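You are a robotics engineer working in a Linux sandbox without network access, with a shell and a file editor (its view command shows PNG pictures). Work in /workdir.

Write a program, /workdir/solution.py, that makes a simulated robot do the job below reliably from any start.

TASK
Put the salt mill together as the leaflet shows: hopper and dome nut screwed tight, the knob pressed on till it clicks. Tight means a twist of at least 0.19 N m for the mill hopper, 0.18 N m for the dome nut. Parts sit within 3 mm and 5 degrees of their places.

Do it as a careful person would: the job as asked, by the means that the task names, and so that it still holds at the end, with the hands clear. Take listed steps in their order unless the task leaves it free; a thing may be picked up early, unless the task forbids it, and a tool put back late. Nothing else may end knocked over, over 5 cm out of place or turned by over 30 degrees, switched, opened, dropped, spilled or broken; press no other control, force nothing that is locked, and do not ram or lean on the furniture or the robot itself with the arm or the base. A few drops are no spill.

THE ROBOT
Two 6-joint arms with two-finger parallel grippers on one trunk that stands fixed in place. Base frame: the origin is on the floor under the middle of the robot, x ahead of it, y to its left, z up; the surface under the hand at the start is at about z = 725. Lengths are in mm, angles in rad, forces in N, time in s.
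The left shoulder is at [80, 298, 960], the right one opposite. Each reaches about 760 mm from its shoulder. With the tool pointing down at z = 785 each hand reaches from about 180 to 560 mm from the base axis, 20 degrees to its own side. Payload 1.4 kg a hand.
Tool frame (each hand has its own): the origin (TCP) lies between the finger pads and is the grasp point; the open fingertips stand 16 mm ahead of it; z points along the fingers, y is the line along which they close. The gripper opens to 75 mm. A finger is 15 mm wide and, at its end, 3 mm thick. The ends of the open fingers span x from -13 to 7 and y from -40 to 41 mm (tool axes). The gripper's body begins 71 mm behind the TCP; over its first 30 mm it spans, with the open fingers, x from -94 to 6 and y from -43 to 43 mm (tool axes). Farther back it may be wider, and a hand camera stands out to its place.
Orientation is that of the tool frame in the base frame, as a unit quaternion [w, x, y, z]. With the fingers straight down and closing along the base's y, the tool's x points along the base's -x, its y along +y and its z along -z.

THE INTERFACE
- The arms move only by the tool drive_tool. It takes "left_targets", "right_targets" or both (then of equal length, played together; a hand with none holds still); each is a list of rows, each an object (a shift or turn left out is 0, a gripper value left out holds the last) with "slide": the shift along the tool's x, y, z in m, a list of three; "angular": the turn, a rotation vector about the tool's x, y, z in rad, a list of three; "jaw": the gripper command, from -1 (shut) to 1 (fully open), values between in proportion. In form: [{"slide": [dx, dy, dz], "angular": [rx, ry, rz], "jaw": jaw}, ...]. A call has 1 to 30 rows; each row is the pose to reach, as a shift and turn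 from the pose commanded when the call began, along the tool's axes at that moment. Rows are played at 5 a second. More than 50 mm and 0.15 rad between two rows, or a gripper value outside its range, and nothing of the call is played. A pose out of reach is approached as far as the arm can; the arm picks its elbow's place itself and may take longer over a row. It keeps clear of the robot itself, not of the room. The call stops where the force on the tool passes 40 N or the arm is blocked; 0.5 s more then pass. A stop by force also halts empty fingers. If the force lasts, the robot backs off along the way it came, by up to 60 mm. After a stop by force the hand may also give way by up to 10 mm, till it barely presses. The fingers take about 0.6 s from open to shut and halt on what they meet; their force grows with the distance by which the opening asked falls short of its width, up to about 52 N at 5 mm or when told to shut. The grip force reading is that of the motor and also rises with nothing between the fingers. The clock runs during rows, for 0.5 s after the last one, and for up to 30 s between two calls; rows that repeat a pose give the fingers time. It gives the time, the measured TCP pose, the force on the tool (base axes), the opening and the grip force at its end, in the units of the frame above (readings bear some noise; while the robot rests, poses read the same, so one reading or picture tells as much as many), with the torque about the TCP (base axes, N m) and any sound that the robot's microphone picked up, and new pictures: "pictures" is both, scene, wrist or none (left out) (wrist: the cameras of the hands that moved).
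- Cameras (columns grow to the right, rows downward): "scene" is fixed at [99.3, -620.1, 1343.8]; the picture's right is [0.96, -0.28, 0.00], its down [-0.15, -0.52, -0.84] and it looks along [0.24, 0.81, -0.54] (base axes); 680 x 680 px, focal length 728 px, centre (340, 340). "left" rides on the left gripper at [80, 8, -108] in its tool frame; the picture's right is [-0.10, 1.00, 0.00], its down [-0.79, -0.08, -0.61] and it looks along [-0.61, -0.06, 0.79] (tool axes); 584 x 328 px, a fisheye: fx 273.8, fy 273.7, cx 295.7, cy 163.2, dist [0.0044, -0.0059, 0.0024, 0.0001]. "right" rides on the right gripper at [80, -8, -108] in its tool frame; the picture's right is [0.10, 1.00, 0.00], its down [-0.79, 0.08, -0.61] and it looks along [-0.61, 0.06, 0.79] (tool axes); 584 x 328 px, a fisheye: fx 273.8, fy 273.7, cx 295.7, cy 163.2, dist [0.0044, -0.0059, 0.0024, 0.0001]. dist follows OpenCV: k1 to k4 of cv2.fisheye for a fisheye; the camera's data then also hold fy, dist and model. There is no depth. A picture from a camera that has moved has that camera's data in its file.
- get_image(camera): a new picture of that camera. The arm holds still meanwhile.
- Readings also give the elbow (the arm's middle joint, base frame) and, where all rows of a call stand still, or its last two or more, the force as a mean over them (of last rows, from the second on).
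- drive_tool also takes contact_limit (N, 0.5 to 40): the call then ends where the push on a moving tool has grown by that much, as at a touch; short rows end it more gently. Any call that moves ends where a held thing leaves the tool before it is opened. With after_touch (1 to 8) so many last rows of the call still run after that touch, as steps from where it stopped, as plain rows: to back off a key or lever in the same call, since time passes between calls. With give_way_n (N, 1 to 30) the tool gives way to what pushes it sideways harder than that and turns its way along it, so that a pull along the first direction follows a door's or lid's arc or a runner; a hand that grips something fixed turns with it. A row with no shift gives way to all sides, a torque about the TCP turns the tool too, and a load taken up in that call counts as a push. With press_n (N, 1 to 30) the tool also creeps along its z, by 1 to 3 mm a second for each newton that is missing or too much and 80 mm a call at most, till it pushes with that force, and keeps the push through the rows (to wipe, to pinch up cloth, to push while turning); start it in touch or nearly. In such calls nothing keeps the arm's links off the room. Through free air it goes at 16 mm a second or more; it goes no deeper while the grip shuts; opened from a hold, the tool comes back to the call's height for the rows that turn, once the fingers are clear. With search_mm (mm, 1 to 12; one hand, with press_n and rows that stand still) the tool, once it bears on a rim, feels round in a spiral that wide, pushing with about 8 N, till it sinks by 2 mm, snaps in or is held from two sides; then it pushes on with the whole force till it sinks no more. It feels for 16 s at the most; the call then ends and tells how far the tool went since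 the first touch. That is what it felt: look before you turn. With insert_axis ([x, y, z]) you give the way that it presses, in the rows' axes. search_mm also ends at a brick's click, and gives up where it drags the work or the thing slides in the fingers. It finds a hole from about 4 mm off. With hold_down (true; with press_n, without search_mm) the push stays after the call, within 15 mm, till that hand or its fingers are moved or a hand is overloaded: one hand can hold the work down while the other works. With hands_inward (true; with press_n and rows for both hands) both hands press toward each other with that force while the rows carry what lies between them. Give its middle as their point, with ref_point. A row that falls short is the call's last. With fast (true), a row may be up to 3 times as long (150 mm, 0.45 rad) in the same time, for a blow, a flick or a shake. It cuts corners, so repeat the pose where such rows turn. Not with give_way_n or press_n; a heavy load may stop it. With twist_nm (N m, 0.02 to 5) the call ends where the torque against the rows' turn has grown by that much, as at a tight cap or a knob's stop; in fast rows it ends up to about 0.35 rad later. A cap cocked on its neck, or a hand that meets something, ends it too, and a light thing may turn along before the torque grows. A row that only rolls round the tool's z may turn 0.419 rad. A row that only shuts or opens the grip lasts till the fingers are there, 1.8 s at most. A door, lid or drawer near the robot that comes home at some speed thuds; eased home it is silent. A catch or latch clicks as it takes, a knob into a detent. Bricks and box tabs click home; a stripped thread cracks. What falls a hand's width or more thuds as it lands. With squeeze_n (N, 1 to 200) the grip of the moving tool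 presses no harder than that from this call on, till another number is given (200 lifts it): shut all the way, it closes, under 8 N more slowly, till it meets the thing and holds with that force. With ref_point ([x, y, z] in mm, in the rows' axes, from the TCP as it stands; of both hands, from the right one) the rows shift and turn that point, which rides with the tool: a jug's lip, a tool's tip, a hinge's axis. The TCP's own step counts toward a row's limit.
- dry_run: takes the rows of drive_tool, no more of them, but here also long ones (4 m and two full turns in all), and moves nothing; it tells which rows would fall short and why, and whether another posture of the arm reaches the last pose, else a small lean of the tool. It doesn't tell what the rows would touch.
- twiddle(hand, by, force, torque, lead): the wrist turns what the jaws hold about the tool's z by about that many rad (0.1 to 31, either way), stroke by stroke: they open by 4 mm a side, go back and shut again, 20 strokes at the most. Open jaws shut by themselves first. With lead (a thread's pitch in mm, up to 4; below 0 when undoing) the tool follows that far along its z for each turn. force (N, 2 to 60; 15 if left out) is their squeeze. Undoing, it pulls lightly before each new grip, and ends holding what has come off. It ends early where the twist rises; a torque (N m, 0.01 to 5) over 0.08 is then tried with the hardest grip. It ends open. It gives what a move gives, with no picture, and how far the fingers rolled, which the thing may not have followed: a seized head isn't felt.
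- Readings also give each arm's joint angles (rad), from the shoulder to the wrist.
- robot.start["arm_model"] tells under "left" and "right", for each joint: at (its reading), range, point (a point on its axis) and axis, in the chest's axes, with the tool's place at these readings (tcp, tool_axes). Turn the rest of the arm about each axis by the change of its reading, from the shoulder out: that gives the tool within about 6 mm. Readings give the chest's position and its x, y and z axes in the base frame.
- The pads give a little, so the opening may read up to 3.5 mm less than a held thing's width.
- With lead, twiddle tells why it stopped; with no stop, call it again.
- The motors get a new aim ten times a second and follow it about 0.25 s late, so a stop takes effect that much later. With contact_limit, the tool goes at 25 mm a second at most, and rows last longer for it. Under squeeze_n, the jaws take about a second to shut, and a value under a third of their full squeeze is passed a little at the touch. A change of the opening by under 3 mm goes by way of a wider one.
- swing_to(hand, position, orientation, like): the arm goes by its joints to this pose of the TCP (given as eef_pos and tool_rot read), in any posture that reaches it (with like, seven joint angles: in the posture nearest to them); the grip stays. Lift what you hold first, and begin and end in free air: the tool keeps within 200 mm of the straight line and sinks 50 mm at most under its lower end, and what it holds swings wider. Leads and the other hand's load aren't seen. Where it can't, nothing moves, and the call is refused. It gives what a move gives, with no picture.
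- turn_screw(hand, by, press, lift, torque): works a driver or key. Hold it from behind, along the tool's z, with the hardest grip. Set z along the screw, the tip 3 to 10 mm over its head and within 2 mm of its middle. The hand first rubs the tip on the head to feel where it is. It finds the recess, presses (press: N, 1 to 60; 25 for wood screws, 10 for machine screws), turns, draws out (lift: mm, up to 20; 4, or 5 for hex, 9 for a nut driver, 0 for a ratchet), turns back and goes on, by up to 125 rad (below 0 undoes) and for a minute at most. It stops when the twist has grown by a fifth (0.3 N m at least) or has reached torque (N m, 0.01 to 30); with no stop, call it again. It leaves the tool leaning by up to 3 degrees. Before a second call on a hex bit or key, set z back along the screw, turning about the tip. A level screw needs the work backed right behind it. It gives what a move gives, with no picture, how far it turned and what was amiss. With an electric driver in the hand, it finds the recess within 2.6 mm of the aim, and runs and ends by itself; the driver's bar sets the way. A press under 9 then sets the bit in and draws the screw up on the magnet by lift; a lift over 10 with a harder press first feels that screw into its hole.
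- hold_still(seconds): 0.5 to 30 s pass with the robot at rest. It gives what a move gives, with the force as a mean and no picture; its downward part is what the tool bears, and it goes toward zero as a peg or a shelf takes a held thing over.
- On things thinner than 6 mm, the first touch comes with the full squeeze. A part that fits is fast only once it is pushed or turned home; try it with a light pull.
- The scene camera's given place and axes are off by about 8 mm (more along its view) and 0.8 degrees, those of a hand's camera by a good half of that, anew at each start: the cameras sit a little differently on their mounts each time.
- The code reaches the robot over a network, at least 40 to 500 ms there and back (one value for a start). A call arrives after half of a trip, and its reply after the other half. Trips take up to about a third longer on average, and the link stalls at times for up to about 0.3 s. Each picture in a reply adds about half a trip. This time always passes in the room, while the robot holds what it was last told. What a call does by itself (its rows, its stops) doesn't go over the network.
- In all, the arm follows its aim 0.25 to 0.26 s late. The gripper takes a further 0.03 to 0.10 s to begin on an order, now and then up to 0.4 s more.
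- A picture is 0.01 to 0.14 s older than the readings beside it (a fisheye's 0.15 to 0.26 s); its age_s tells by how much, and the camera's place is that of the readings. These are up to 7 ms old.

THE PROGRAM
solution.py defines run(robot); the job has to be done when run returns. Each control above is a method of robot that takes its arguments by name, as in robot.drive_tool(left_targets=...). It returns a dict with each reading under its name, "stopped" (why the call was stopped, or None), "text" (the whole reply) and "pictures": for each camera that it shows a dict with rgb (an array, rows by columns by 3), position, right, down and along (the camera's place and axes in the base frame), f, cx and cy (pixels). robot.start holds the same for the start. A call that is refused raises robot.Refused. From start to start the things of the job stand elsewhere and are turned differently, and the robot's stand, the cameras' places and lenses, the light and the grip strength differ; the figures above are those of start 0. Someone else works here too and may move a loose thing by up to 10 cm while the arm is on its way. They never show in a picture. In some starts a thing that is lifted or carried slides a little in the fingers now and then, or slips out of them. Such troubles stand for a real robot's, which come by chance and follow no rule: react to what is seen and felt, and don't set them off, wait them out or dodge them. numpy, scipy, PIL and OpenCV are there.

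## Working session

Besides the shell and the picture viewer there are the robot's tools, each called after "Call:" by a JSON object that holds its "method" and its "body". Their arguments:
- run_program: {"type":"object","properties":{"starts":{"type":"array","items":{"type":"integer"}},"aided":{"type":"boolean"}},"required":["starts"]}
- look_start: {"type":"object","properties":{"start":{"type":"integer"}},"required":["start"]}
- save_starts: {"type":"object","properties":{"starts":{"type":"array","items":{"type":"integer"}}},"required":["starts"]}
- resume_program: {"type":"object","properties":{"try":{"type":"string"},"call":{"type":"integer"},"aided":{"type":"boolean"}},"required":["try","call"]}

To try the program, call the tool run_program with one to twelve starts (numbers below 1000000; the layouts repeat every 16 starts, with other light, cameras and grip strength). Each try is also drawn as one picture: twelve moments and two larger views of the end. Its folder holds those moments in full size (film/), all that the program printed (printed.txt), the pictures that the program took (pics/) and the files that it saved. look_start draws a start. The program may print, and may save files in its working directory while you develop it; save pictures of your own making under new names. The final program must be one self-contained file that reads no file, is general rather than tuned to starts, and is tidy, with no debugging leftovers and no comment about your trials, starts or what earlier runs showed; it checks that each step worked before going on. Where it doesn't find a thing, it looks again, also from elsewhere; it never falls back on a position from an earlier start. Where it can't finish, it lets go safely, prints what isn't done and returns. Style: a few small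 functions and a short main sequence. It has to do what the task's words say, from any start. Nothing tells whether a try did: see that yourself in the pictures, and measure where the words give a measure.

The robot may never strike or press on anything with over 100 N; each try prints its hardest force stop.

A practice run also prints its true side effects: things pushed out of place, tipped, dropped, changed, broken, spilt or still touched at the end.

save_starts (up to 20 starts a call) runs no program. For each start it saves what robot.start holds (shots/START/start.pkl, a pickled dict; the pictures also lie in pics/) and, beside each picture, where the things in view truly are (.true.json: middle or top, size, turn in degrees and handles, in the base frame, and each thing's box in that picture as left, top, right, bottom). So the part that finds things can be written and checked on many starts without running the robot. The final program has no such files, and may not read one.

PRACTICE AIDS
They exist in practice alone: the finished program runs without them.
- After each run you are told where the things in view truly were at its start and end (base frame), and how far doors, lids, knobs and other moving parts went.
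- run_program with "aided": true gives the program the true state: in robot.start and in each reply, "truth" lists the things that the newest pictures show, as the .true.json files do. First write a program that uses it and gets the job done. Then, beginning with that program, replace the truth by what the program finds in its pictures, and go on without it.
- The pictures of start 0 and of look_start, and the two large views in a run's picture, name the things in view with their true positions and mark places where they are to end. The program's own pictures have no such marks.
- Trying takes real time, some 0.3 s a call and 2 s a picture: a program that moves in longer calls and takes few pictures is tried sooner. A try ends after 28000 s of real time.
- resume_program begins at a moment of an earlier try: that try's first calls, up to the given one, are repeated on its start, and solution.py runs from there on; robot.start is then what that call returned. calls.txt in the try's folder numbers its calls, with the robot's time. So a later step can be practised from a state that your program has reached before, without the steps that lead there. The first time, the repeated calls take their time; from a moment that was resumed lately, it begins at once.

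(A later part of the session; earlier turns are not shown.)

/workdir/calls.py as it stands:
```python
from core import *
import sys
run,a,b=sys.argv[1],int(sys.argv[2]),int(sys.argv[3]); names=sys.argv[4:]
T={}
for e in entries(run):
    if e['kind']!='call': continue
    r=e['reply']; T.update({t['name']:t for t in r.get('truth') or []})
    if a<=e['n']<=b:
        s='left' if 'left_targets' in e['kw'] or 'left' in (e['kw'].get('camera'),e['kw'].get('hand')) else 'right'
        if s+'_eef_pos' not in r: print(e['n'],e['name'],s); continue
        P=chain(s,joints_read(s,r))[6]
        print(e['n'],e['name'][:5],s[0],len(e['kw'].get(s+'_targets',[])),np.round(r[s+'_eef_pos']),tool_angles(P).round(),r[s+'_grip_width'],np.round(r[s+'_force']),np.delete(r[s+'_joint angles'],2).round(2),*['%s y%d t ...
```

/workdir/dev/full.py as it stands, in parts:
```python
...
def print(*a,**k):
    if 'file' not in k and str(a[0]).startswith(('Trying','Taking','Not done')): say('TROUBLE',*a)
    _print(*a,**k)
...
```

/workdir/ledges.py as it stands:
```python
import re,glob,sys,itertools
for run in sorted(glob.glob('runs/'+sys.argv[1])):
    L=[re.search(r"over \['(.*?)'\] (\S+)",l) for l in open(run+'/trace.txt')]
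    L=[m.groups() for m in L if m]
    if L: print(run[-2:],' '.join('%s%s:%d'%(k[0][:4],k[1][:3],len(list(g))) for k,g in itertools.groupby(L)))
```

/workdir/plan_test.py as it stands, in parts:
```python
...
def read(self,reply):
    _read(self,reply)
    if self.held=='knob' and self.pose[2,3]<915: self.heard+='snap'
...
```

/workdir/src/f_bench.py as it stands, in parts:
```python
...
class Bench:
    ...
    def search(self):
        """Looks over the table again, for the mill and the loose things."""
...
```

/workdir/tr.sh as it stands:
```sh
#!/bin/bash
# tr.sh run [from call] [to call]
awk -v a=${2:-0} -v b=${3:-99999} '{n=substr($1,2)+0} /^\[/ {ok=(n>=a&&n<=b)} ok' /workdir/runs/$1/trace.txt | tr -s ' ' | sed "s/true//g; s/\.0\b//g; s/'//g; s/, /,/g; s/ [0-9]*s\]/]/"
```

View /workdir/runs/025_start59/film.png

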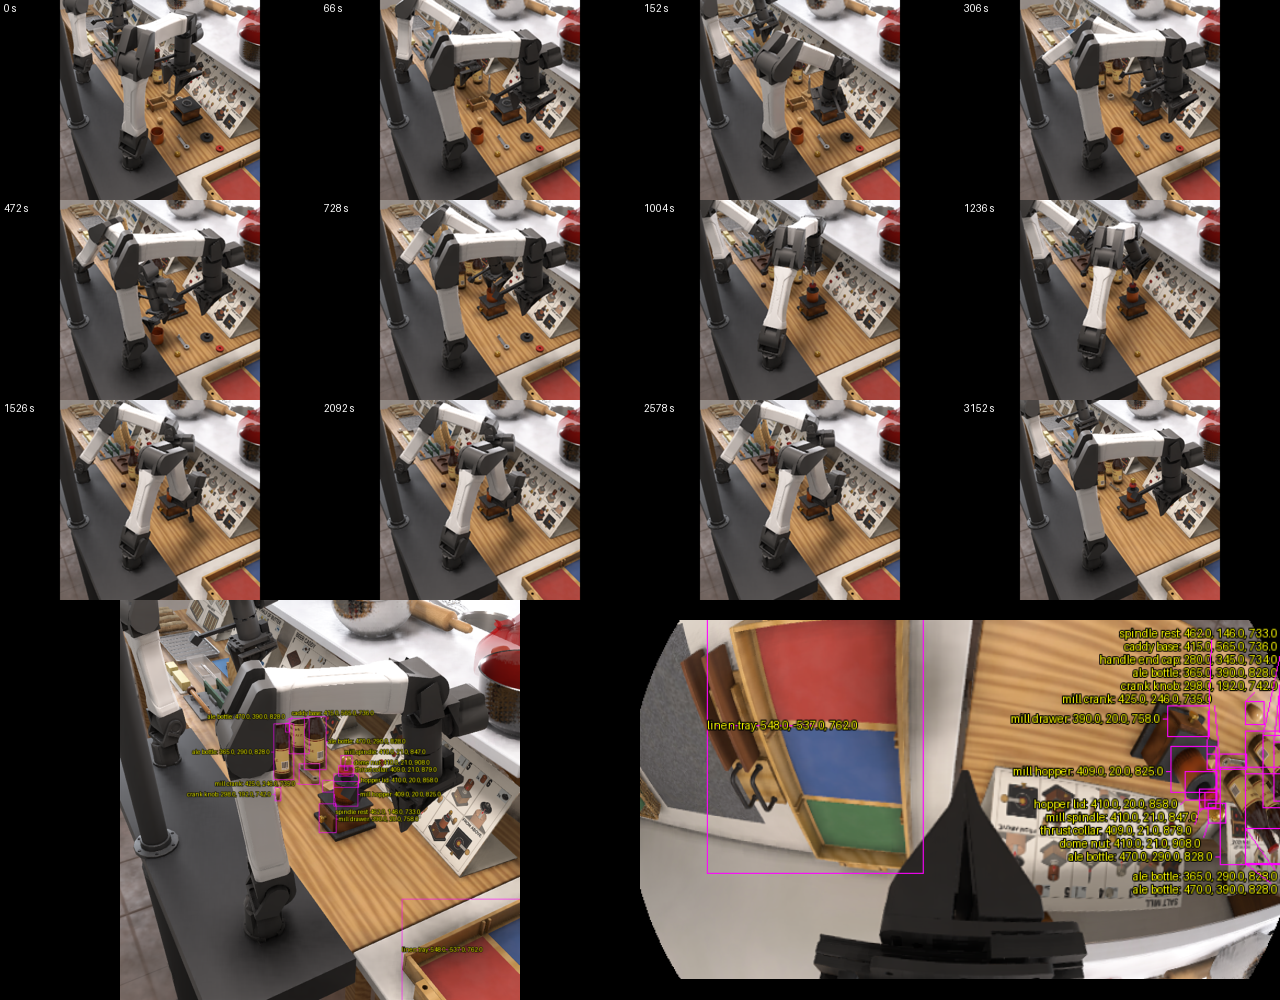

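```bash
cd /workdir; ./tr.sh 025_start59 755 815 | cut -c1-200 | tail -42; ./py calls.py 025_start59 493 513 crank 2>&1 | cut -c1-220
```

```text
[755] measure base 7 q0.50 d [ 0.5 0.3 -2.4] r [-0. -0. -2.3] at [412.6 18.5 722.6] -2 sup [229] ([409,20] y-90 t0 z725)
[755] watcher [] [1.1,-2.6,1.4] 0.518 209
[755] measure spindle 1 q0.47 d [-0.1 0. -0.1] r [ 0.2 -0.1 -0. ] at [412.5 18.5 784.5] -17 sup [229,209] ([408,21] y-107 t1 z787)
[755] grip crank 1 q0.60 d [-1.9 -0.2 0.6] r [ 0.3 3.5 -0.5] at [421.4 19.9 910.1] 35 sup [229,209] ([447,42] y35 t2 z908)
[767] over [crank] 171 [0.5,-0.8,0] [8.5,3.7,15.7] ([447,43] y36 t5 z908)
[768] dipped [crank,spindle] [10.5,5.5,15.7] ([449,45] y36 t5 z908) ([410,22] y-107 t1 z787)
[769] again [crank,spindle] [0.2,10.2,-8.7] ([413,66] y85 t3 z884) ([409,19] y-105 t2 z787)
[770] lowered [crank] 2.6 [2.4,4] ([415,71] y86 t4 z884)
[772] measure base 7 q0.42 d [-1.1 -0.4 0.6] r [-0. 0. 2.5] at [411.5 18. 725.6] 1 sup [181] ([409,20] y-90 t0 z725)
[772] watcher [] [1.4,-0.8,-0.6] 0.408 177
[772] measure spindle 1 q0.43 d [ 0. 0.1 -0.7] r [-0.6 1. -0. ] at [411.5 18.1 786.9] -14 sup [181,177] ([410,21] y-105 t1 z787)
[772] grip crank 1 q0.48 d [ 0.7 1. -0.3] r [-0.8 0.2 0.8] at [415.6 35.2 886. ] 86 sup [181,177] ([416,71] y86 t4 z884)
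[777] measure base 7 q0.60 d [-0.1 0.5 -1.1] r [ 0. 0. -0.8] at [411.4 18.5 723.9] 0 sup [170] ([409,20] y-90 t0 z725)
[777] watcher [] [1.9,-2.1,0.2] 0.508 198
[777] measure crank 1 q0.34 d [-0.2 -0.3 -2.5] r [-2.7 0.6 0.2] at [412.9 18.9 882. ] 87 sup [170,198] ([425,246] y94 t0 z725)
[777] height [crank] 158.1 ([425,246] y94 t0 z725)
[778] CHECKPOINT put the crank on call 778 real 2922 cpu 175
[781] measure dome nut 1 q0.82 d [-0.2 -2.5 -0.2] r [-0. -0. -0.] at [ 280.1 -247. 724.8] 0 sup [17] ([280,-244] y-101 t0 z725)
[786] grip dome nut 1 q0.92 d [ 0.8 -2.5 -2.4] r [ 0.1 -0. 0. ] at [ 281.1 -250.2 722.5] 0 sup [8] ([281,-244] y-99 t0 z725)
[790] offer [dome nut] [[-45.1,26.9,-0.1],[79.9,47.7,-3.1]] -1 ([405,25] y-69 t0 z929)
[792] measure base 7 q0.59 d [ 0.8 -1.5 -1.3] r [-0. 0. -0.6] at [412.2 17. 723.7] -0 sup [211] ([409,20] y-90 t0 z725)
[792] watcher [] [-1.1,0.6,0.9] 0.587 78
[792] measure spindle 1 q0.54 d [ 0.1 -0.1 -0.3] r [0.1 0.4 0. ] at [412.3 16.9 785.4] -15 sup [211,78] ([409,21] y-105 t0 z787)
[792] grip dome nut 1 q0.75 d [-2.3 3. 2.6] r [ 0.9 -0.6 0. ] at [409.3 22.9 928.4] 30 sup [211,78] ([406,25] y-69 t0 z929)
[797] measure base 7 q0.61 d [-0.2 -0.1 -0.9] r [-0. 0. -0.3] at [411.9 16.9 724.1] -1 sup [205] ([409,20] y-90 t0 z725)
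[797] watcher [] [-1,0.7,0.6] 0.604 73
[797] measure spindle 1 q0.51 d [-0.1 -0. 0.3] r [-0. -0.1 0. ] at [411.9 16.9 786.3] -16 sup [205,73] ([409,21] y-105 t0 z787)
[797] grip dome nut 1 q0.83 d [ 0.1 -0.3 -0.3] r [-0.4 1.2 -0. ] at [413.2 15.8 909. ] 30 sup [205,73] ([410,19] y-69 t1 z910)
[800] over [dome nut] 182.7 [0,0,0] [0.3,-0.3,4.4] ([409,20] y-69 t1 z911)
[801] dipped [dome nut,spindle] [0.4,0.4,-5.3] ([409,20] y-69 t1 z902) ([409,20] y-105 t1 z787)
[802] lowered [dome nut] 0.092 [0.071,-0.052] ([409,20] y-69 t1 z902)
[804] measure base 7 q0.61 d [ 0.1 0.2 -0.5] r [-0. 0. 0.] at [412. 17. 724.5] -1 sup [197] ([409,20] y-90 t0 z725)
[804] watcher [] [0.1,1.2,-0.2] 0.559 72
[804] measure spindle 1 q0.49 d [-0. 0.1 0. ] r [-0.1 0.2 -0. ] at [412. 17.1 786.5] -16 sup [197,72] ([409,20] y-105 t1 z787)
[804] grip dome nut 1 q0.76 d [-0.1 0.1 0.2] r [-0.3 -0.2 -0. ] at [413. 17.3 901.3] 30 sup [197,72] ([410,20] y-69 t1 z902)
[809] measure base 7 q0.64 d [-0.3 -0.1 -1.4] r [-0. -0. 0.4] at [411.7 16.9 723.6] -0 sup [228] ([409,20] y-90 t0 z725)
[809] watcher [] [0.3,1.4,0.6] 0.59 61
[809] measure dome nut 1 q0.83 d [-0.5 -0.3 -0.1] r [-0.3 -2.2 -0. ] at [411.8 17. 901.4] 30 sup [228,61] ([408,20] y-69 t0 z902)
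[809] height [dome nut] 177.8 ([408,20] y-69 t0 z902)
[810] CHECKPOINT put the dome nut on call 810 real 3014 cpu 184
[813] measure base 8 q0.59 d [0.2 5.1 0.4] r [-0. -0. 0.] at [412. 22. 725.4] -0 sup [83] ([409,20] y-90 t0 z725)
493 drive r 2 [406.  18. 925.] [55. 20.  3.] 20.7 [ 0. -0.  2.] [ 0.76  0.63  1.21  0.96  1.56 -0.19] [411.0, 53.0, 913.0] y83 t3 
494 drive r 13 [404.  20. 920.] [ 6. 21.  3.] 20.7 [-6. -7. -4.] [0.79 0.7  1.1  1.08 1.83 0.65] [434.0, 39.0, 908.0] y35 t2 
495 drive r 9 [411.  16. 921.] [57. 25.  8.] 20.7 [ 3.  4. -1.] [ 0.76  0.53  1.41  0.74  1.6  -0.21] [414.0, 54.0, 910.0] y84 t9 
496 drive r 3 [412.  18. 929.] [54. 23.  3.] 20.7 [-6. -5. -1.] [ 0.74  0.6   1.25  0.89  1.55 -0.18] [417.0, 55.0, 919.0] y83 t4 
497 drive r 2 [410.  20. 929.] [55. 23.  3.] 20.7 [-4. -4.  1.] [ 0.75  0.6   1.25  0.89  1.55 -0.19] [416.0, 55.0, 919.0] y83 t4 
498 drive r 2 [410.  20. 929.] [55. 23.  3.] 20.7 [-6. -4.  2.] [ 0.75  0.6   1.25  0.89  1.55 -0.19] [416.0, 56.0, 919.0] y83 t4 
499 get_image right
500 get_image left
501 drive r 2 [412.  18. 928.] [53. 23.  1.] 20.7 [-6. -5.  2.] [ 0.73  0.6   1.25  0.89  1.51 -0.18] [417.0, 55.0, 920.0] y82 t4 
502 drive r 2 [411.  19. 928.] [53. 23.  1.] 20.7 [-6. -5.  2.] [ 0.73  0.61  1.24  0.9   1.5  -0.18] [417.0, 56.0, 920.0] y83 t3 
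503 drive r 2 [411.  20. 928.] [53. 23.  1.] 20.7 [-5. -4.  4.] [ 0.73  0.61  1.24  0.9   1.5  -0.18] [416.0, 56.0, 920.0] y83 t3 
504 drive r 2 [411.  21. 928.] [53. 23.  0.] 20.7 [-5. -5.  4.] [ 0.73  0.61  1.24  0.9   1.5  -0.18] [417.0, 56.0, 920.0] y83 t3 
505 drive r 2 [411.  21. 928.] [53. 23.  0.] 20.7 [-5. -5.  5.] [ 0.73  0.61  1.23  0.91  1.5  -0.18] [416.0, 56.0, 920.0] y83 t3 
506 drive r 2 [411.  21. 928.] [53. 22.  0.] 20.7 [-6. -5.  5.] [ 0.73  0.62  1.21  0.92  1.5  -0.18] [417.0, 57.0, 920.0] y83 t3 
507 drive r 2 [411.  21. 928.] [53. 22.  0.] 20.7 [ 0. -1.  8.] [ 0.73  0.62  1.21  0.92  1.5  -0.18] [417.0, 57.0, 920.0] y83 t3 
508 drive r 2 [411.  21. 928.] [53. 22.  0.] 20.7 [-1. -2.  8.] [ 0.73  0.62  1.21  0.92  1.5  -0.18] [417.0, 57.0, 920.0] y83 t3 
509 drive r 2 [412.  22. 928.] [53. 22.  0.] 20.7 [ 0. -1. 10.] [ 0.73  0.62  1.22  0.92  1.5  -0.17] [418.0, 58.0, 920.0] y82 t3 
510 drive r 2 [411.  21. 928.] [53. 23.  0.] 20.7 [4. 4. 9.] [ 0.73  0.62  1.22  0.91  1.5  -0.17] [417.0, 57.0, 920.0] y82 t3 
511 drive r 2 [411.  21. 928.] [53. 23.  0.] 20.7 [ 0. -1. 12.] [ 0.73  0.61  1.23  0.9   1.5  -0.17] [418.0, 57.0, 920.0] y82 t3 
512 drive r 2 [411.  21. 928.] [53. 23.  0.] 20.7 [-3. -4.  7.] [ 0.73  0.61  1.23  0.9   1.5  -0.17] [417.0, 57.0, 920.0] y82 t3 
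513 drive r 2 [413.  22. 927.] [53. 22.  0.] 20.7 [-6. -5. 10.] [ 0.73  0.63  1.21  0.92  1.5  -0.17] [419.0, 58.0, 920.0] y82 t3 
```

```bash
cd /workdir; python3 ledges.py '025_*' | cut -c1-250; for s in 024_start51 024_start52; do echo == $s; ./tr.sh $s | grep -E "(over|dipped|again) \[crank" | cut -c1-130 | head -24; done; grep -h "height \[" runs/02[45]_*/trace.txt | awk '{print $4,$5}' | sort | awk '{a[$1]=a[$1]" "$2} END {for (k in a) print k, a[k]}' | cut -c1-300
```

```text
56 burr82:1 spin82:2 hopp82.:3 lid183:1 lid171:1 lid150:1 lid127:1 coll183:2 coll171:1 cran183:1 cran171:2 dome182:2 knob177:1
57 burr82:1 spin82:1 hopp82.:1 lid183:1 lid171:1 lid150:1 lid127:1 coll183:1 coll171:1 cran183:1 cran171:1 dome182:1 knob177:3
58 burr82:1 spin82:1 hopp82.:1 lid183:1 lid171:1 lid150:3 lid127:1 coll183:1 coll171:1 cran183:1 cran171:1 dome182:9 knob177:1
59 burr82:1 spin82:1 hopp82.:1 lid183:1 lid171:1 lid150:7 lid127:1 coll183:1 coll171:1 cran183:1 cran171:16 dome182:1
60 burr82:1 spin82:2 hopp82.:1 lid183:1 lid171:1 lid150:1 lid127:1 coll183:1 coll171:1 cran183:1 cran171:2 dome182:1 knob177:1
61 burr82:1 spin82:4 hopp82.:5 lid183:1 lid171:1 lid150:2 lid127:1 coll183:1 coll171:1 cran183:1 cran171:1 dome182:2 knob177:7
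62 burr82:1 spin82:4 hopp82.:1 lid183:1 lid171:1 lid150:2 lid127:1 coll183:1 coll171:1 cran183:1 cran171:3 dome182:1 knob177:1
63 burr82:1 spin82:2 hopp82.:2 lid183:1 lid171:1 lid150:4 lid127:1 coll183:1 coll171:1 cran183:1 cran171:1 dome182:1 knob177:1
64 burr82:1 spin82:1 hopp82.:1 lid183:1 lid171:1 lid150:1 lid127:1 coll183:1 coll171:1 cran183:1 cran171:1 dome182:1 knob177:1
65 burr82:1 spin82:2 hopp82.:10 lid183:1 lid171:1 lid150:2 lid127:1 coll183:1 coll171:1 cran183:1 cran171:1 dome182:3 knob177:1
66 burr82:1 spin82:1 hopp82.:7 lid183:1 lid171:1 lid150:4 lid127:1 coll183:1 coll171:2 cran183:1 cran171:1 dome182:1 knob177:1
67 burr82:1 spin82:2 hopp82.:4 lid183:1 lid171:1 lid150:4 lid127:2 coll183:1 coll171:1 cran183:1 cran171:1 dome182:3 knob177:1
== 024_start51
[526] over [crank] 183 [0,0,0] [0.2,0.1,5.8] ([467,60] y72 t2 z910)
[527] dipped [crank,spindle] [-1.1,-0.7,-4.8] ([466,60] y72 t2 z901) ([457,27] y-102 t0 z787)
[531] over [crank] 171 [0,0,0] [0.3,0.1,3.9] ([468,61] y72 t2 z897)
[532] dipped [crank,spindle] [0.3,0.1,2.1] ([468,61] y72 t2 z896) ([457,27] y-102 t0 z787)
[533] again [crank,spindle] [3,0.5,2.4] ([491,42] y24 t2 z896) ([457,28] y-103 t1 z787)
[538] over [crank] 171 [0,0,0] [0.8,0.7,4.9] ([488,43] y25 t2 z897)
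[539] dipped [crank,spindle] [0.8,0.7,2.2] ([488,43] y25 t2 z896) ([457,27] y-103 t0 z787)
[540] again [crank,spindle] [0.7,1,1.3] ([468,62] y71 t2 z896) ([458,28] y-103 t1 z787)
[542] over [crank] 171 [0,0,0] [-0,0,3.5] ([467,61] y72 t1 z896)
[543] dipped [crank,spindle] [-0.3,-0.1,2.1] ([467,61] y72 t1 z896) ([457,27] y-103 t0 z787)
[544] again [crank,spindle] [3.5,0.4,2.3] ([491,42] y24 t2 z896) ([457,28] y-103 t1 z787)
[551] over [crank] 171 [0.535,-0.451,0] [1.1,0.2,5.3] ([490,40] y24 t1 z896)
[552] dipped [crank,spindle] [1.7,0.7,4.3] ([491,41] y24 t1 z896) ([458,27] y-103 t1 z787)
[553] again [crank,spindle] [-0.2,0.6,1.3] ([469,62] y72 t3 z896) ([458,28] y-103 t1 z787)
[554] over [crank] 171 [-0.535,0.451,0] [-0,0.7,4.4] ([469,62] y72 t3 z896)
[555] dipped [crank,spindle] [-0.2,0.8,2.5] ([469,62] y72 t3 z896) ([457,28] y-103 t1 z787)
[556] again [crank,spindle] [1.4,0.8,2.4] ([491,42] y24 t3 z896) ([458,28] y-103 t1 z787)
[558] over [crank] 171 [-0.123,-0.689,0] [0.2,-0.4,5.7] ([490,41] y24 t2 z898)
[559] dipped [crank,spindle] [-0.1,-0.6,2.2] ([489,41] y24 t2 z896) ([457,28] y-104 t0 z787)
[560] again [crank,spindle] [-0.538,-0.438,-0.015] ([469,61] y72 t2 z894) ([458,28] y-84 t2 z787)
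[569] over [crank] 171 [0.123,0.689,0] [0.2,0.8,4.2] ([470,63] y72 t2 z898)
[570] dipped [crank,spindle] [-0,0.6,0.9] ([470,63] y72 t2 z896) ([458,28] y-84 t1 z787)
[571] again [crank,spindle] [0.9,0.9,0.9] ([491,43] y24 t1 z896) ([458,28] y-85 t1 z787)
[576] over [crank] 171 [-0.658,-0.238,0] [-0.3,-0.1,5.1] ([490,42] y24 t1 z900)
== 024_start52
[503] over [crank] 183 [0,0,0] [0.7,-0.6,4.4] ([493,9] y-4 t3 z908)
[504] dipped [crank,spindle] [2.2,-1.8,4.3] ([495,7] y-4 t3 z908) ([457,12] y-134 t1 z787)
[505] again [crank,spindle] [2.4,-3,3.5] ([481,-19] y-52 t4 z908) ([457,13] y-134 t1 z787)
[511] over [crank] 183 [0,0,0] [0.4,0.2,3.7] ([478,-15] y-53 t3 z906)
[512] dipped [crank,spindle] [-0.9,1.3,-8.7] ([477,-15] y-53 t2 z894) ([457,12] y-134 t0 z787)
[519] over [crank] 171 [0,0,0] [0.5,-0.6,4.8] ([492,9] y-4 t3 z896)
[520] dipped [crank,spindle] [0.2,-0.5,3.3] ([492,9] y-4 t3 z896) ([456,13] y-132 t1 z787)
[521] again [crank,spindle] [0.4,-1.4,2] ([478,-17] y-52 t5 z895) ([457,12] y-132 t2 z787)
[524] over [crank] 171 [0,0,0] [0.2,-0.8,4.5] ([477,-16] y-52 t4 z896)
[525] dipped [crank,spindle] [0.4,-0.8,3.1] ([478,-16] y-52 t4 z895) ([456,12] y-132 t1 z787)
[526] again [crank,spindle] [1.6,-0,3.4] ([493,10] y-4 t4 z896) ([457,12] y-132 t2 z787)
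[538] over [crank] 171 [0,0,0] [0.4,-0.5,4.4] ([492,9] y-4 t4 z896)
[539] dipped [crank,spindle] [1.7,-1.5,3.4] ([493,8] y-4 t4 z896) ([457,12] y-132 t2 z787)
[540] again [crank,spindle] [1,-1.2,2.1] ([479,-16] y-52 t4 z895) ([457,12] y-132 t2 z787)
[549] over [crank] 171 [0.535,-0.451,0] [1.2,-0.9,3.6] ([478,-16] y-53 t2 z898)
[550] dipped [crank,spindle] [2.5,-1.8,0.8] ([480,-17] y-53 t2 z896) ([457,12] y-132 t2 z787)
[551] again [crank,spindle] [3.2,0.6,1] ([494,10] y-4 t2 z896) ([457,12] y-132 t2 z787)
[553] over [crank] 171 [-0.535,0.451,0] [-0.5,-0.1,4.2] ([490,9] y-4 t2 z898)
[554] dipped [crank,spindle] [0.7,-1.1,0.8] ([491,8] y-4 t2 z896) ([457,12] y-132 t1 z787)
[555] again [crank,spindle] [1.3,-1,-0.4] ([479,-16] y-52 t3 z896) ([457,12] y-132 t2 z787)
[568] over [crank] 171 [-0.123,-0.689,0] [2.7,-2.7,12.2] ([480,-18] y-52 t3 z908)
[569] dipped [crank,spindle] [4.9,-4.3,11.7] ([482,-19] y-52 t3 z908) ([458,12] y-132 t2 z787)
[570] again [crank,spindle] [8.5,-1.6,12.2] ([499,8] y-4 t4 z908) ([458,12] y-131 t2 z787)
[589] over [crank] 171 [0.123,0.689,0] [6.6,-3.8,15.2] ([497,6] y-5 t5 z908)
['dome  nut'] nut'] nut'] nut'] nut'] nut'] nut'] nut'] nut'] nut'] nut'] nut'] nut'] nut'] nut'] nut'] nut'] nut'] nut'] nut'] nut'] nut'] nut']
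['crank']  158.1 159.3 159.3 159.6 159.8 159.9 160.0 160.1 160.2 160.3 160.4 160.4 160.4 160.5 160.6 160.7 160.7 160.8 160.8 160.9 160.9 160.9 161.2
['lid']  120.5 120.5 120.5 120.5 120.6 120.6 120.6 120.7 121.0 121.1 121.1 121.2 121.2 121.2 121.2 121.2 121.3 121.4 121.5 121.7 121.8 121.9 122.1
['burr  ring'] ring'] ring'] ring'] ring'] ring'] ring'] ring'] ring'] ring'] ring'] ring'] ring'] ring'] ring'] ring'] ring'] ring'] ring'] ring'] ring'] ring'] ring']
['spindle']  60.0 60.0 60.3 60.7 60.7 60.8 61.0 61.2 61.3 61.4 61.6 62.1 62.1 62.3 62.6 62.7 62.7 62.7 62.7 62.7 63.0 63.4 63.7
['collar']  148.6 148.7 148.8 148.8 148.8 148.9 149.0 149.0 149.0 149.0 149.1 149.1 149.1 149.1 149.2 149.3 149.3 149.3 149.3 149.3 149.5 149.5 149.8
['hopper']  76.9 77.0 77.1 77.2 77.2 77.3 77.4 77.5 77.5 77.6 77.7 77.8 77.8 77.8 77.8 78.0 78.0 78.1 78.1 78.2 78.5 78.6 78.9
```

```bash
cd /workdir; cat > leaveq.py <<'EOF'
import re,glob,collections
Q=collections.defaultdict(list); R=[]
for run in sorted(glob.glob('runs/02[1345]_*')):
    try: L=open(run+'/trace.txt').read().split('\n')
    except: continue
    for i,l in enumerate(L):
        m=re.search(r"height \['(.*?)'\]",l)
        if m:
            q=re.search(r' q(-?[\d.]+)',L[i-1]); Q[m[1]].append(float(q[1]))
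        if "dipped ['crank'" in l and "] 171" in L[i-1]:
            y=[float(x) for x in re.findall(r' y(-?[\d.]+)',l)]; z=[float(x) for x in re.findall(r' z([\d.]+)',l)]
            off=eval(re.search(r"\] (\[.*?\])",l[l.index('spindle'):])[1])
            if z[0]<900: R.append((round((y[1]-y[0])%60),int(z[0]),round((off[0]**2+off[1]**2)**.5,1),run[-2:]))
for k,v in Q.items(): print(k,' '.join('%.2f'%x for x in sorted(v)))
print(' '.join('%d:%d(%.1f)'%r[:3] for r in sorted(R)))
EOF
python3 leaveq.py; for r in runs/02[345]_*; do grep "swung" $r/trace.txt | tail -1 | grep -o " y-\?[0-9.]*" | tr -d ' y' | tr '\n' ' ' | awk '{printf "%d ", ($3-$2+720)%60}'; done
```

```text
burr ring 0.58 0.60 0.61 0.61 0.62 0.62 0.63 0.63 0.63 0.63 0.63 0.64 0.64 0.64 0.64 0.64 0.64 0.64 0.64 0.65 0.65 0.66 0.67 0.67 0.68 0.68 0.68 0.68 0.69 0.74
spindle 0.40 0.43 0.44 0.44 0.44 0.45 0.46 0.46 0.47 0.48 0.49 0.49 0.50 0.50 0.51 0.52 0.52 0.53 0.54 0.54 0.56 0.56 0.56 0.57 0.57 0.58 0.58 0.61 0.66
hopper 0.60 0.63 0.63 0.64 0.64 0.65 0.66 0.66 0.66 0.67 0.67 0.68 0.69 0.69 0.69 0.70 0.70 0.70 0.70 0.70 0.70 0.71 0.72 0.73 0.73 0.75 0.78 0.79 0.79
lid 0.38 0.45 0.45 0.47 0.48 0.48 0.51 0.52 0.52 0.54 0.54 0.55 0.56 0.56 0.56 0.57 0.57 0.57 0.57 0.58 0.59 0.60 0.60 0.61 0.62 0.62 0.63 0.65 0.65
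collar 0.65 0.68 0.69 0.69 0.70 0.70 0.71 0.72 0.73 0.74 0.74 0.75 0.75 0.75 0.75 0.76 0.76 0.76 0.76 0.76 0.76 0.76 0.76 0.76 0.77 0.77 0.78 0.78 0.81
crank 0.34 0.42 0.49 0.50 0.50 0.50 0.50 0.51 0.52 0.52 0.54 0.54 0.54 0.54 0.55 0.56 0.57 0.57 0.57 0.57 0.58 0.59 0.59 0.59 0.60 0.61 0.63 0.63 0.63
dome nut 0.59 0.64 0.65 0.68 0.70 0.71 0.72 0.74 0.74 0.75 0.75 0.75 0.76 0.76 0.77 0.78 0.79 0.79 0.80 0.80 0.80 0.81 0.81 0.81 0.81 0.82 0.83 0.83
1:884(0.7) 1:888(0.7) 2:883(1.1) 3:895(0.3) 3:896(4.2) 4:881(1.1) 4:882(0.7) 4:882(2.6) 5:885(1.2) 5:887(0.9) 5:896(0.3) 5:896(0.8) 5:896(3.2) 6:896(0.3) 6:896(1.8) 7:887(0.8) 10:896(0.6) 11:888(2.2) 12:895(1.0) 14:896(1.8) 20:896(1.1) 21:895(0.7) 23:895(0.8) 23:896(0.4) 23:896(2.4) 24:896(0.6) 34:895(0.9) 35:895(0.8) 36:894(0.4) 36:894(1.4) 38:894(0.7) 38:896(1.5) 39:896(1.6) 40:895(0.9) 41:896(3.1) 43:894(1.0) 48:886(0.9) 48:895(1.1) 49:890(1.5) 50:883(0.7) 51:896(0.9) 51:896(5.1) 52:896(0.5) 52:896(0.6) 52:896(1.1) 52:896(1.3) 52:896(2.3) 53:896(1.8) 55:896(1.4) 56:883(0.7)
45 46 46 46 46 45 45 46 46 46 46 46 47 45 46 46 46 46 47 46 45 45 
```

```bash
cd /workdir; python3 --version; grep -E "CHECKPOINT|TROUBLE" runs/025_start61/trace.txt | tail -7 | cut -c1-170; n=$(grep "CHECKPOINT screw the dome" runs/025_start61/trace.txt | sed 's/^\[\([0-9]*\).*/\1/'); ./tr.sh 025_start61 $n $((n+75)) | cut -c1-200 | head -60
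```

```text
Python 3.13.15
[529 948s] CHECKPOINT put the crank on call 529 real 1796 cpu 141
[561 1001s] CHECKPOINT put the dome nut on call 561 real 1902 cpu 149
[648 1288s] CHECKPOINT screw the dome nut tight call 648 real 2876 cpu 155
[661 1321s] TROUBLE Trying to press the knob on: the mill is not where it stood
[787 1523s] CHECKPOINT press the knob on call 787 real 3256 cpu 176
[789 1525s] CHECKPOINT point the crank as the leaflet shows call 789 real 3260 cpu 177
[793 1539s] CHECKPOINT see that the drawer has stayed home call 793 real 3278 cpu 181
[648] CHECKPOINT screw the dome nut tight call 648 real 2876 cpu 155
[651] measure knob 1 q0.83 d [ 0.4 -2. 0.7] r [ 0. -0. 0.] at [342. -61.9 725.7] -0 sup [18] ([347,-70] y143 t0 z725)
[655] grip knob 1 q0.89 d [ 0.6 -3.2 -0.4] r [-0. -0.3 -0. ] at [344.9 -62.8 724.5] 0 sup [12] ([350,-70] y145 t1 z725)
[659] offer [knob] [[-44.4,20.7,-0],[82.4,50.2,0.5]] -1 ([424,-35] y175 t1 z935)
[661] measure base 8 q0.00 d [0. 0. 0.] r [0. 0. 0.] at [405.3 43.4 725. ] 1 sup [118] ([412,33] y-92 t0 z725)
[661] measure base 8 q0.00 d [0. 0. 0.] r [0. 0. 0.] at [405.3 43.4 725. ] 1 sup [118] ([412,33] y-92 t0 z725)
[661] TROUBLE Trying to press the knob on: the mill is not where it stood
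[672] measure knob 1 q0.84 d [-0.7 0.2 0.4] r [ 0. -0. -0.] at [ 369.8 -105.2 725.4] -0 sup [42] ([374,-114] y174 t0 z725)
[698] measure base 1 q0.62 d [-1.8 0.8 -0.2] r [-0. -0. -1.2] at [403.5 44.2 724.8] -1 sup [117,197,16,113,106,130] ([412,33] y-92 t0 z725)
[702] measure knob 1 q0.84 d [ 1.3 -1.1 0.7] r [ 0. 0. -0.] at [ 370.3 -104.2 725.7] -0 sup [46] ([374,-114] y174 t0 z725)
[707] grip knob 1 q0.84 d [ 1. -0.8 -0.9] r [-0.2 0.1 0. ] at [ 372.7 -103.1 724.5] 0 sup [18] ([375,-112] y174 t0 z725)
[710] offer [knob] [[-30.7,20.1,-0.1],[13,49.4,-0.1]] -1 ([420,-35] y174 t1 z933)
[712] measure base 8 q0.68 d [ 1.6 -0.6 -0.5] r [-0. 0. -0.7] at [405.1 43.6 724.5] -1 sup [171] ([412,33] y-92 t0 z725)
[712] watcher [] [-0.9,1.1,0.6] 0.515 173
[712] measure crank 1 q0.61 d [-0.2 0.8 0.4] r [-0. -1. 2.] at [404.9 44.3 883.9] -80 sup [171,173] ([418,-2] y-81 t0 z884)
[712] grip knob 1 q0.73 d [0.4 0.2 0.4] r [ 0.5 0.2 -0. ] at [416.1 -24.2 932.7] -0 sup [171,173] ([420,-35] y174 t1 z933)
[715] measure base 8 q0.65 d [ 0.3 -0. -1.1] r [-0. -0. 0.1] at [405.4 43.5 723.9] -1 sup [142] ([412,33] y-92 t0 z725)
[715] watcher [] [-1.1,1.3,1.2] 0.492 153
[715] measure crank 1 q0.57 d [-0.1 0.5 0.2] r [ 0. -0.7 0.2] at [405.2 44. 883.1] -80 sup [142,153] ([418,-2] y-81 t0 z884)
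[715] grip knob 1 q0.70 d [ 0.3 -0.3 -0.4] r [0.2 0.6 0. ] at [416.7 -26.4 905.8] -1 sup [142,153] ([421,-36] y174 t1 z907)
[721] over [knob] 177 [0,0,0] [0,-0.3,3.8] ([421,-35] y174 t2 z904)
[722] dipped [knob,spindle] [0.7,-0.9,0.5] ([422,-35] y174 t2 z902) ([413,32] y145 t1 z787)
[723] again [knob,spindle] [0.7,-0.9,0.4] ([422,-35] y174 t2 z902) ([413,32] y145 t1 z787)
```

```bash
cd /workdir; ./tr.sh 025_start61 722 790 | grep -v "watcher\|measure base" | cut -c1-190 | head -60; echo; ./tr.sh 025_start58 | grep -E "(over|dipped|again|grip) \[?dome" | cut -c1-150
```

```text
[722] dipped [knob,spindle] [0.7,-0.9,0.5] ([422,-35] y174 t2 z902) ([413,32] y145 t1 z787)
[723] again [knob,spindle] [0.7,-0.9,0.4] ([422,-35] y174 t2 z902) ([413,32] y145 t1 z787)
[728] over [knob] 177 [0,0,0] [0.5,-0.8,4.9] ([421,-35] y174 t2 z905)
[729] dipped [knob,spindle] [0.9,-1.1,-0.3] ([422,-36] y174 t2 z901) ([413,32] y145 t2 z787)
[730] again [knob,spindle] [1.1,-1.3,-0.8] ([422,-36] y174 t2 z901) ([413,32] y145 t2 z787)
[733] over [knob] 177 [0,0,0] [0.5,-0.3,4] ([421,-35] y174 t2 z904)
[734] dipped [knob,spindle] [2.2,-1.9,-1] ([423,-36] y174 t2 z900) ([413,31] y146 t2 z787)
[735] again [knob,spindle] [2.5,-2.5,-1.1] ([423,-37] y174 t2 z900) ([413,31] y146 t2 z787)
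[739] measure crank 1 q0.58 d [-0.3 0.5 0.7] r [ 0.1 -1.3 1.5] at [404.9 45. 883.2] -79 sup [153,161] ([418,-1] y-80 t0 z883)
[739] grip knob 1 q0.52 d [-1.1 0.8 1. ] r [-0.6 -1.2 0. ] at [417.8 -25. 907.3] -0 sup [153,161] ([420,-33] y174 t1 z903)
[742] over [knob] 177 [0.535,-0.451,0] [0.9,-0.9,4.7] ([422,-33] y173 t0 z902)
[743] dipped [knob,spindle] [2.3,-2.1,2.9] ([424,-35] y173 t0 z901) ([413,31] y146 t3 z787)
[744] again [knob,spindle] [2.8,-2.6,3.3] ([424,-35] y173 t0 z901) ([413,31] y147 t3 z787)
[757] over [knob] 177 [-0.535,0.451,0] [0.1,-0.2,4.3] ([422,-33] y174 t1 z902)
[758] dipped [knob,spindle] [1.2,-1.2,2.2] ([423,-34] y174 t1 z901) ([413,31] y147 t3 z787)
[759] again [knob,spindle] [1.4,-1.4,2.2] ([423,-34] y174 t1 z901) ([413,31] y147 t3 z787)
[766] over [knob] 177 [-0.123,-0.689,0] [0.6,-1.4,5.5] ([423,-34] y173 t0 z904)
[767] dipped [knob,spindle] [1.8,-2.8,1.3] ([424,-36] y173 t0 z901) ([413,31] y147 t3 z787)
[768] again [knob,spindle] [2.2,-3.2,1.5] ([424,-36] y173 t0 z901) ([413,31] y147 t3 z787)
[773] measure crank 1 q0.55 d [ 0. 0.4 -0.3] r [-0.1 -0.7 1.1] at [405.5 44.5 881.8] -77 sup [140,141] ([419,-1] y-78 t0 z883)
[773] grip knob 1 q0.74 d [-1. 0.8 1. ] r [-0.2 -0.4 -0. ] at [416.8 -21.9 904.4] -1 sup [140,141] ([423,-34] y174 t0 z903)
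[776] over [knob] 177 [0.123,0.689,0] [0.8,-0.1,5.1] ([427,-35] y174 t0 z904)
[777] dipped [knob,spindle] [-0.1,0.5,-7.7] ([426,-35] y174 t1 z890) ([412,33] y148 t0 z787)
[778] EXTRA heard snap
[778] lowered [knob] 2.3 [2.7,-2.4] ([429,-37] y174 t1 z888)
[779] lowered [knob] 3.9 [1.5,-1.3] ([428,-36] y174 t1 z889)
[779] press [knob,crank,lid] 4 167.9 ([428,-36] y174 t1 z889) ([420,-1] y-77 t1 z883) ([412,32] y89 t0 z846)
[783] swung [knob,crank,spindle,lid] -0.27 ([410,-36] y158 t0 z890) ([411,-1] y-92 t0 z884) ([412,34] y134 t0 z787) ([412,33] y89 t0 z846)
[787] CHECKPOINT press the knob on call 787 real 3256 cpu 176
[788] measure crank 2 q0.64 d [-0. 0.8 0.2] r [-0.4 0.7 2.2] at [403.5 45.5 884. ] -90 sup [123] ([411,-1] y-92 t0 z884)
[789] CHECKPOINT point the crank as the leaflet shows call 789 real 3260 cpu 177

[426] grip dome nut 1 q0.68 d [ 3.6 -2.2 -2.3] r [ 1.1 2.2 -0. ] at [341.6 7.1 721.7] 0 sup [72] ([340,17] y13 t0 z725)
[431] grip dome nut 1 q0.87 d [-0.2 0.1 0.8] r [-1.9 -2.2 0. ] at [451.4 9.9 923.8] -2 sup [182,105] ([449,22] y10 t2 z926)
[435] grip dome nut 1 q0.62 d [ 0.5 -0.3 -0.3] r [ 0.6 -0.1 0. ] at [451.6 6.6 914.1] -3 sup [184,90] ([450,18] y10 t0 z918)
[438] over [dome nut] 182.7 [0,0,0] [0.5,-0.6,5.9] ([449,18] y10 t0 z917)
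[439] dipped [dome nut,spindle] [0.6,-0.6,-2.8] ([449,18] y10 t1 z908) ([453,17] y-120 t1 z787)
[440] again [dome nut,spindle] [0.7,-0.6,-2.9] ([449,18] y10 t1 z908) ([453,17] y-120 t1 z787)
[443] over [dome nut] 182.7 [0,0,0] [0.2,-0.3,3.1] ([449,18] y10 t0 z914)
[444] dipped [dome nut,spindle] [0.3,-0.3,-3] ([448,19] y10 t1 z908) ([453,18] y-120 t0 z787)
[445] again [dome nut,spindle] [0.1,-0.2,-3.3] ([449,18] y10 t1 z908) ([453,18] y-120 t0 z787)
[448] over [dome nut] 182.7 [0,0,0] [0,0,4.1] ([448,19] y10 t0 z915)
[449] dipped [dome nut,spindle] [-0.2,0.3,-2.9] ([448,19] y10 t1 z908) ([453,18] y-120 t0 z787)
[450] again [dome nut,spindle] [0.2,-0,-3.1] ([449,19] y10 t1 z908) ([453,18] y-120 t0 z787)
[454] grip dome nut 1 q0.66 d [-0.9 0.6 0.5] r [0.6 1.1 0. ] at [449.9 6.7 911.1] -2 sup [181,107] ([449,18] y10 t0 z916)
[457] over [dome nut] 182.7 [0.535,-0.451,0] [1.1,-0.9,4.2] ([451,18] y10 t2 z914)
[458] dipped [dome nut,spindle] [1.3,-0.9,-2.1] ([451,18] y10 t1 z908) ([453,18] y-120 t0 z787)
[459] again [dome nut,spindle] [1.3,-0.9,-2.1] ([451,18] y10 t1 z908) ([453,17] y-120 t0 z787)
[461] over [dome nut] 182.7 [-0.535,0.451,0] [-0.5,0.4,4.1] ([449,19] y10 t1 z914)
[462] dipped [dome nut,spindle] [-0.6,0.6,-2] ([449,19] y10 t1 z908) ([453,17] y-120 t1 z787)
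[463] again [dome nut,spindle] [-0.6,0.6,-2.1] ([449,19] y10 t1 z908) ([453,17] y-120 t1 z787)
[467] over [dome nut] 182.7 [-0.123,-0.689,0] [0.5,-1,4.7] ([450,18] y10 t2 z914)
[468] dipped [dome nut,spindle] [0.5,-1,-2.2] ([451,18] y10 t1 z908) ([453,17] y-120 t1 z787)
[469] again [dome nut,spindle] [0.7,-1.2,-2.2] ([451,17] y10 t1 z908) ([453,17] y-120 t1 z787)
[473] grip dome nut 1 q0.78 d [-1.1 0.7 0.7] r [ 0.6 0.8 -0. ] at [448.6 8.9 913.6] -3 sup [176,103] ([449,20] y10 t1 z916)
[476] over [dome nut] 182.7 [0.123,0.689,0] [0.2,0.4,4.3] ([451,19] y10 t3 z912)
[477] dipped [dome nut,spindle] [0.8,-0,-0.6] ([452,19] y10 t2 z907) ([453,17] y-120 t1 z787)
[478] again [dome nut,spindle] [0.9,-0,-0.6] ([452,19] y10 t2 z907) ([453,17] y-120 t1 z787)
[483] over [dome nut] 182.7 [-0.658,-0.238,0] [-0,-0.8,5.4] ([451,18] y10 t3 z912)
[484] dipped [dome nut,spindle] [0.5,-1.2,-0.7] ([451,17] y10 t2 z907) ([453,17] y-120 t1 z787)
[485] again [dome nut,spindle] [1.5,-1.9,-0.6] ([452,17] y10 t2 z907) ([453,17] y-120 t1 z787)
[498] over [dome nut] 182.7 [0.658,0.238,0] [0.5,0.3,4] ([451,19] y10 t1 z911)
[499] dipped [dome nut,spindle] [0.7,-0.1,-6.2] ([451,18] y10 t0 z902) ([451,18] y-120 t0 z787)
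[502] grip dome nut 1 q0.66 d [-1.4 0.9 0.5] r [1.3 1.9 0. ] at [449.8 7.7 900. ] -2 sup [172,101] ([451,18] y10 t0 z902)
```

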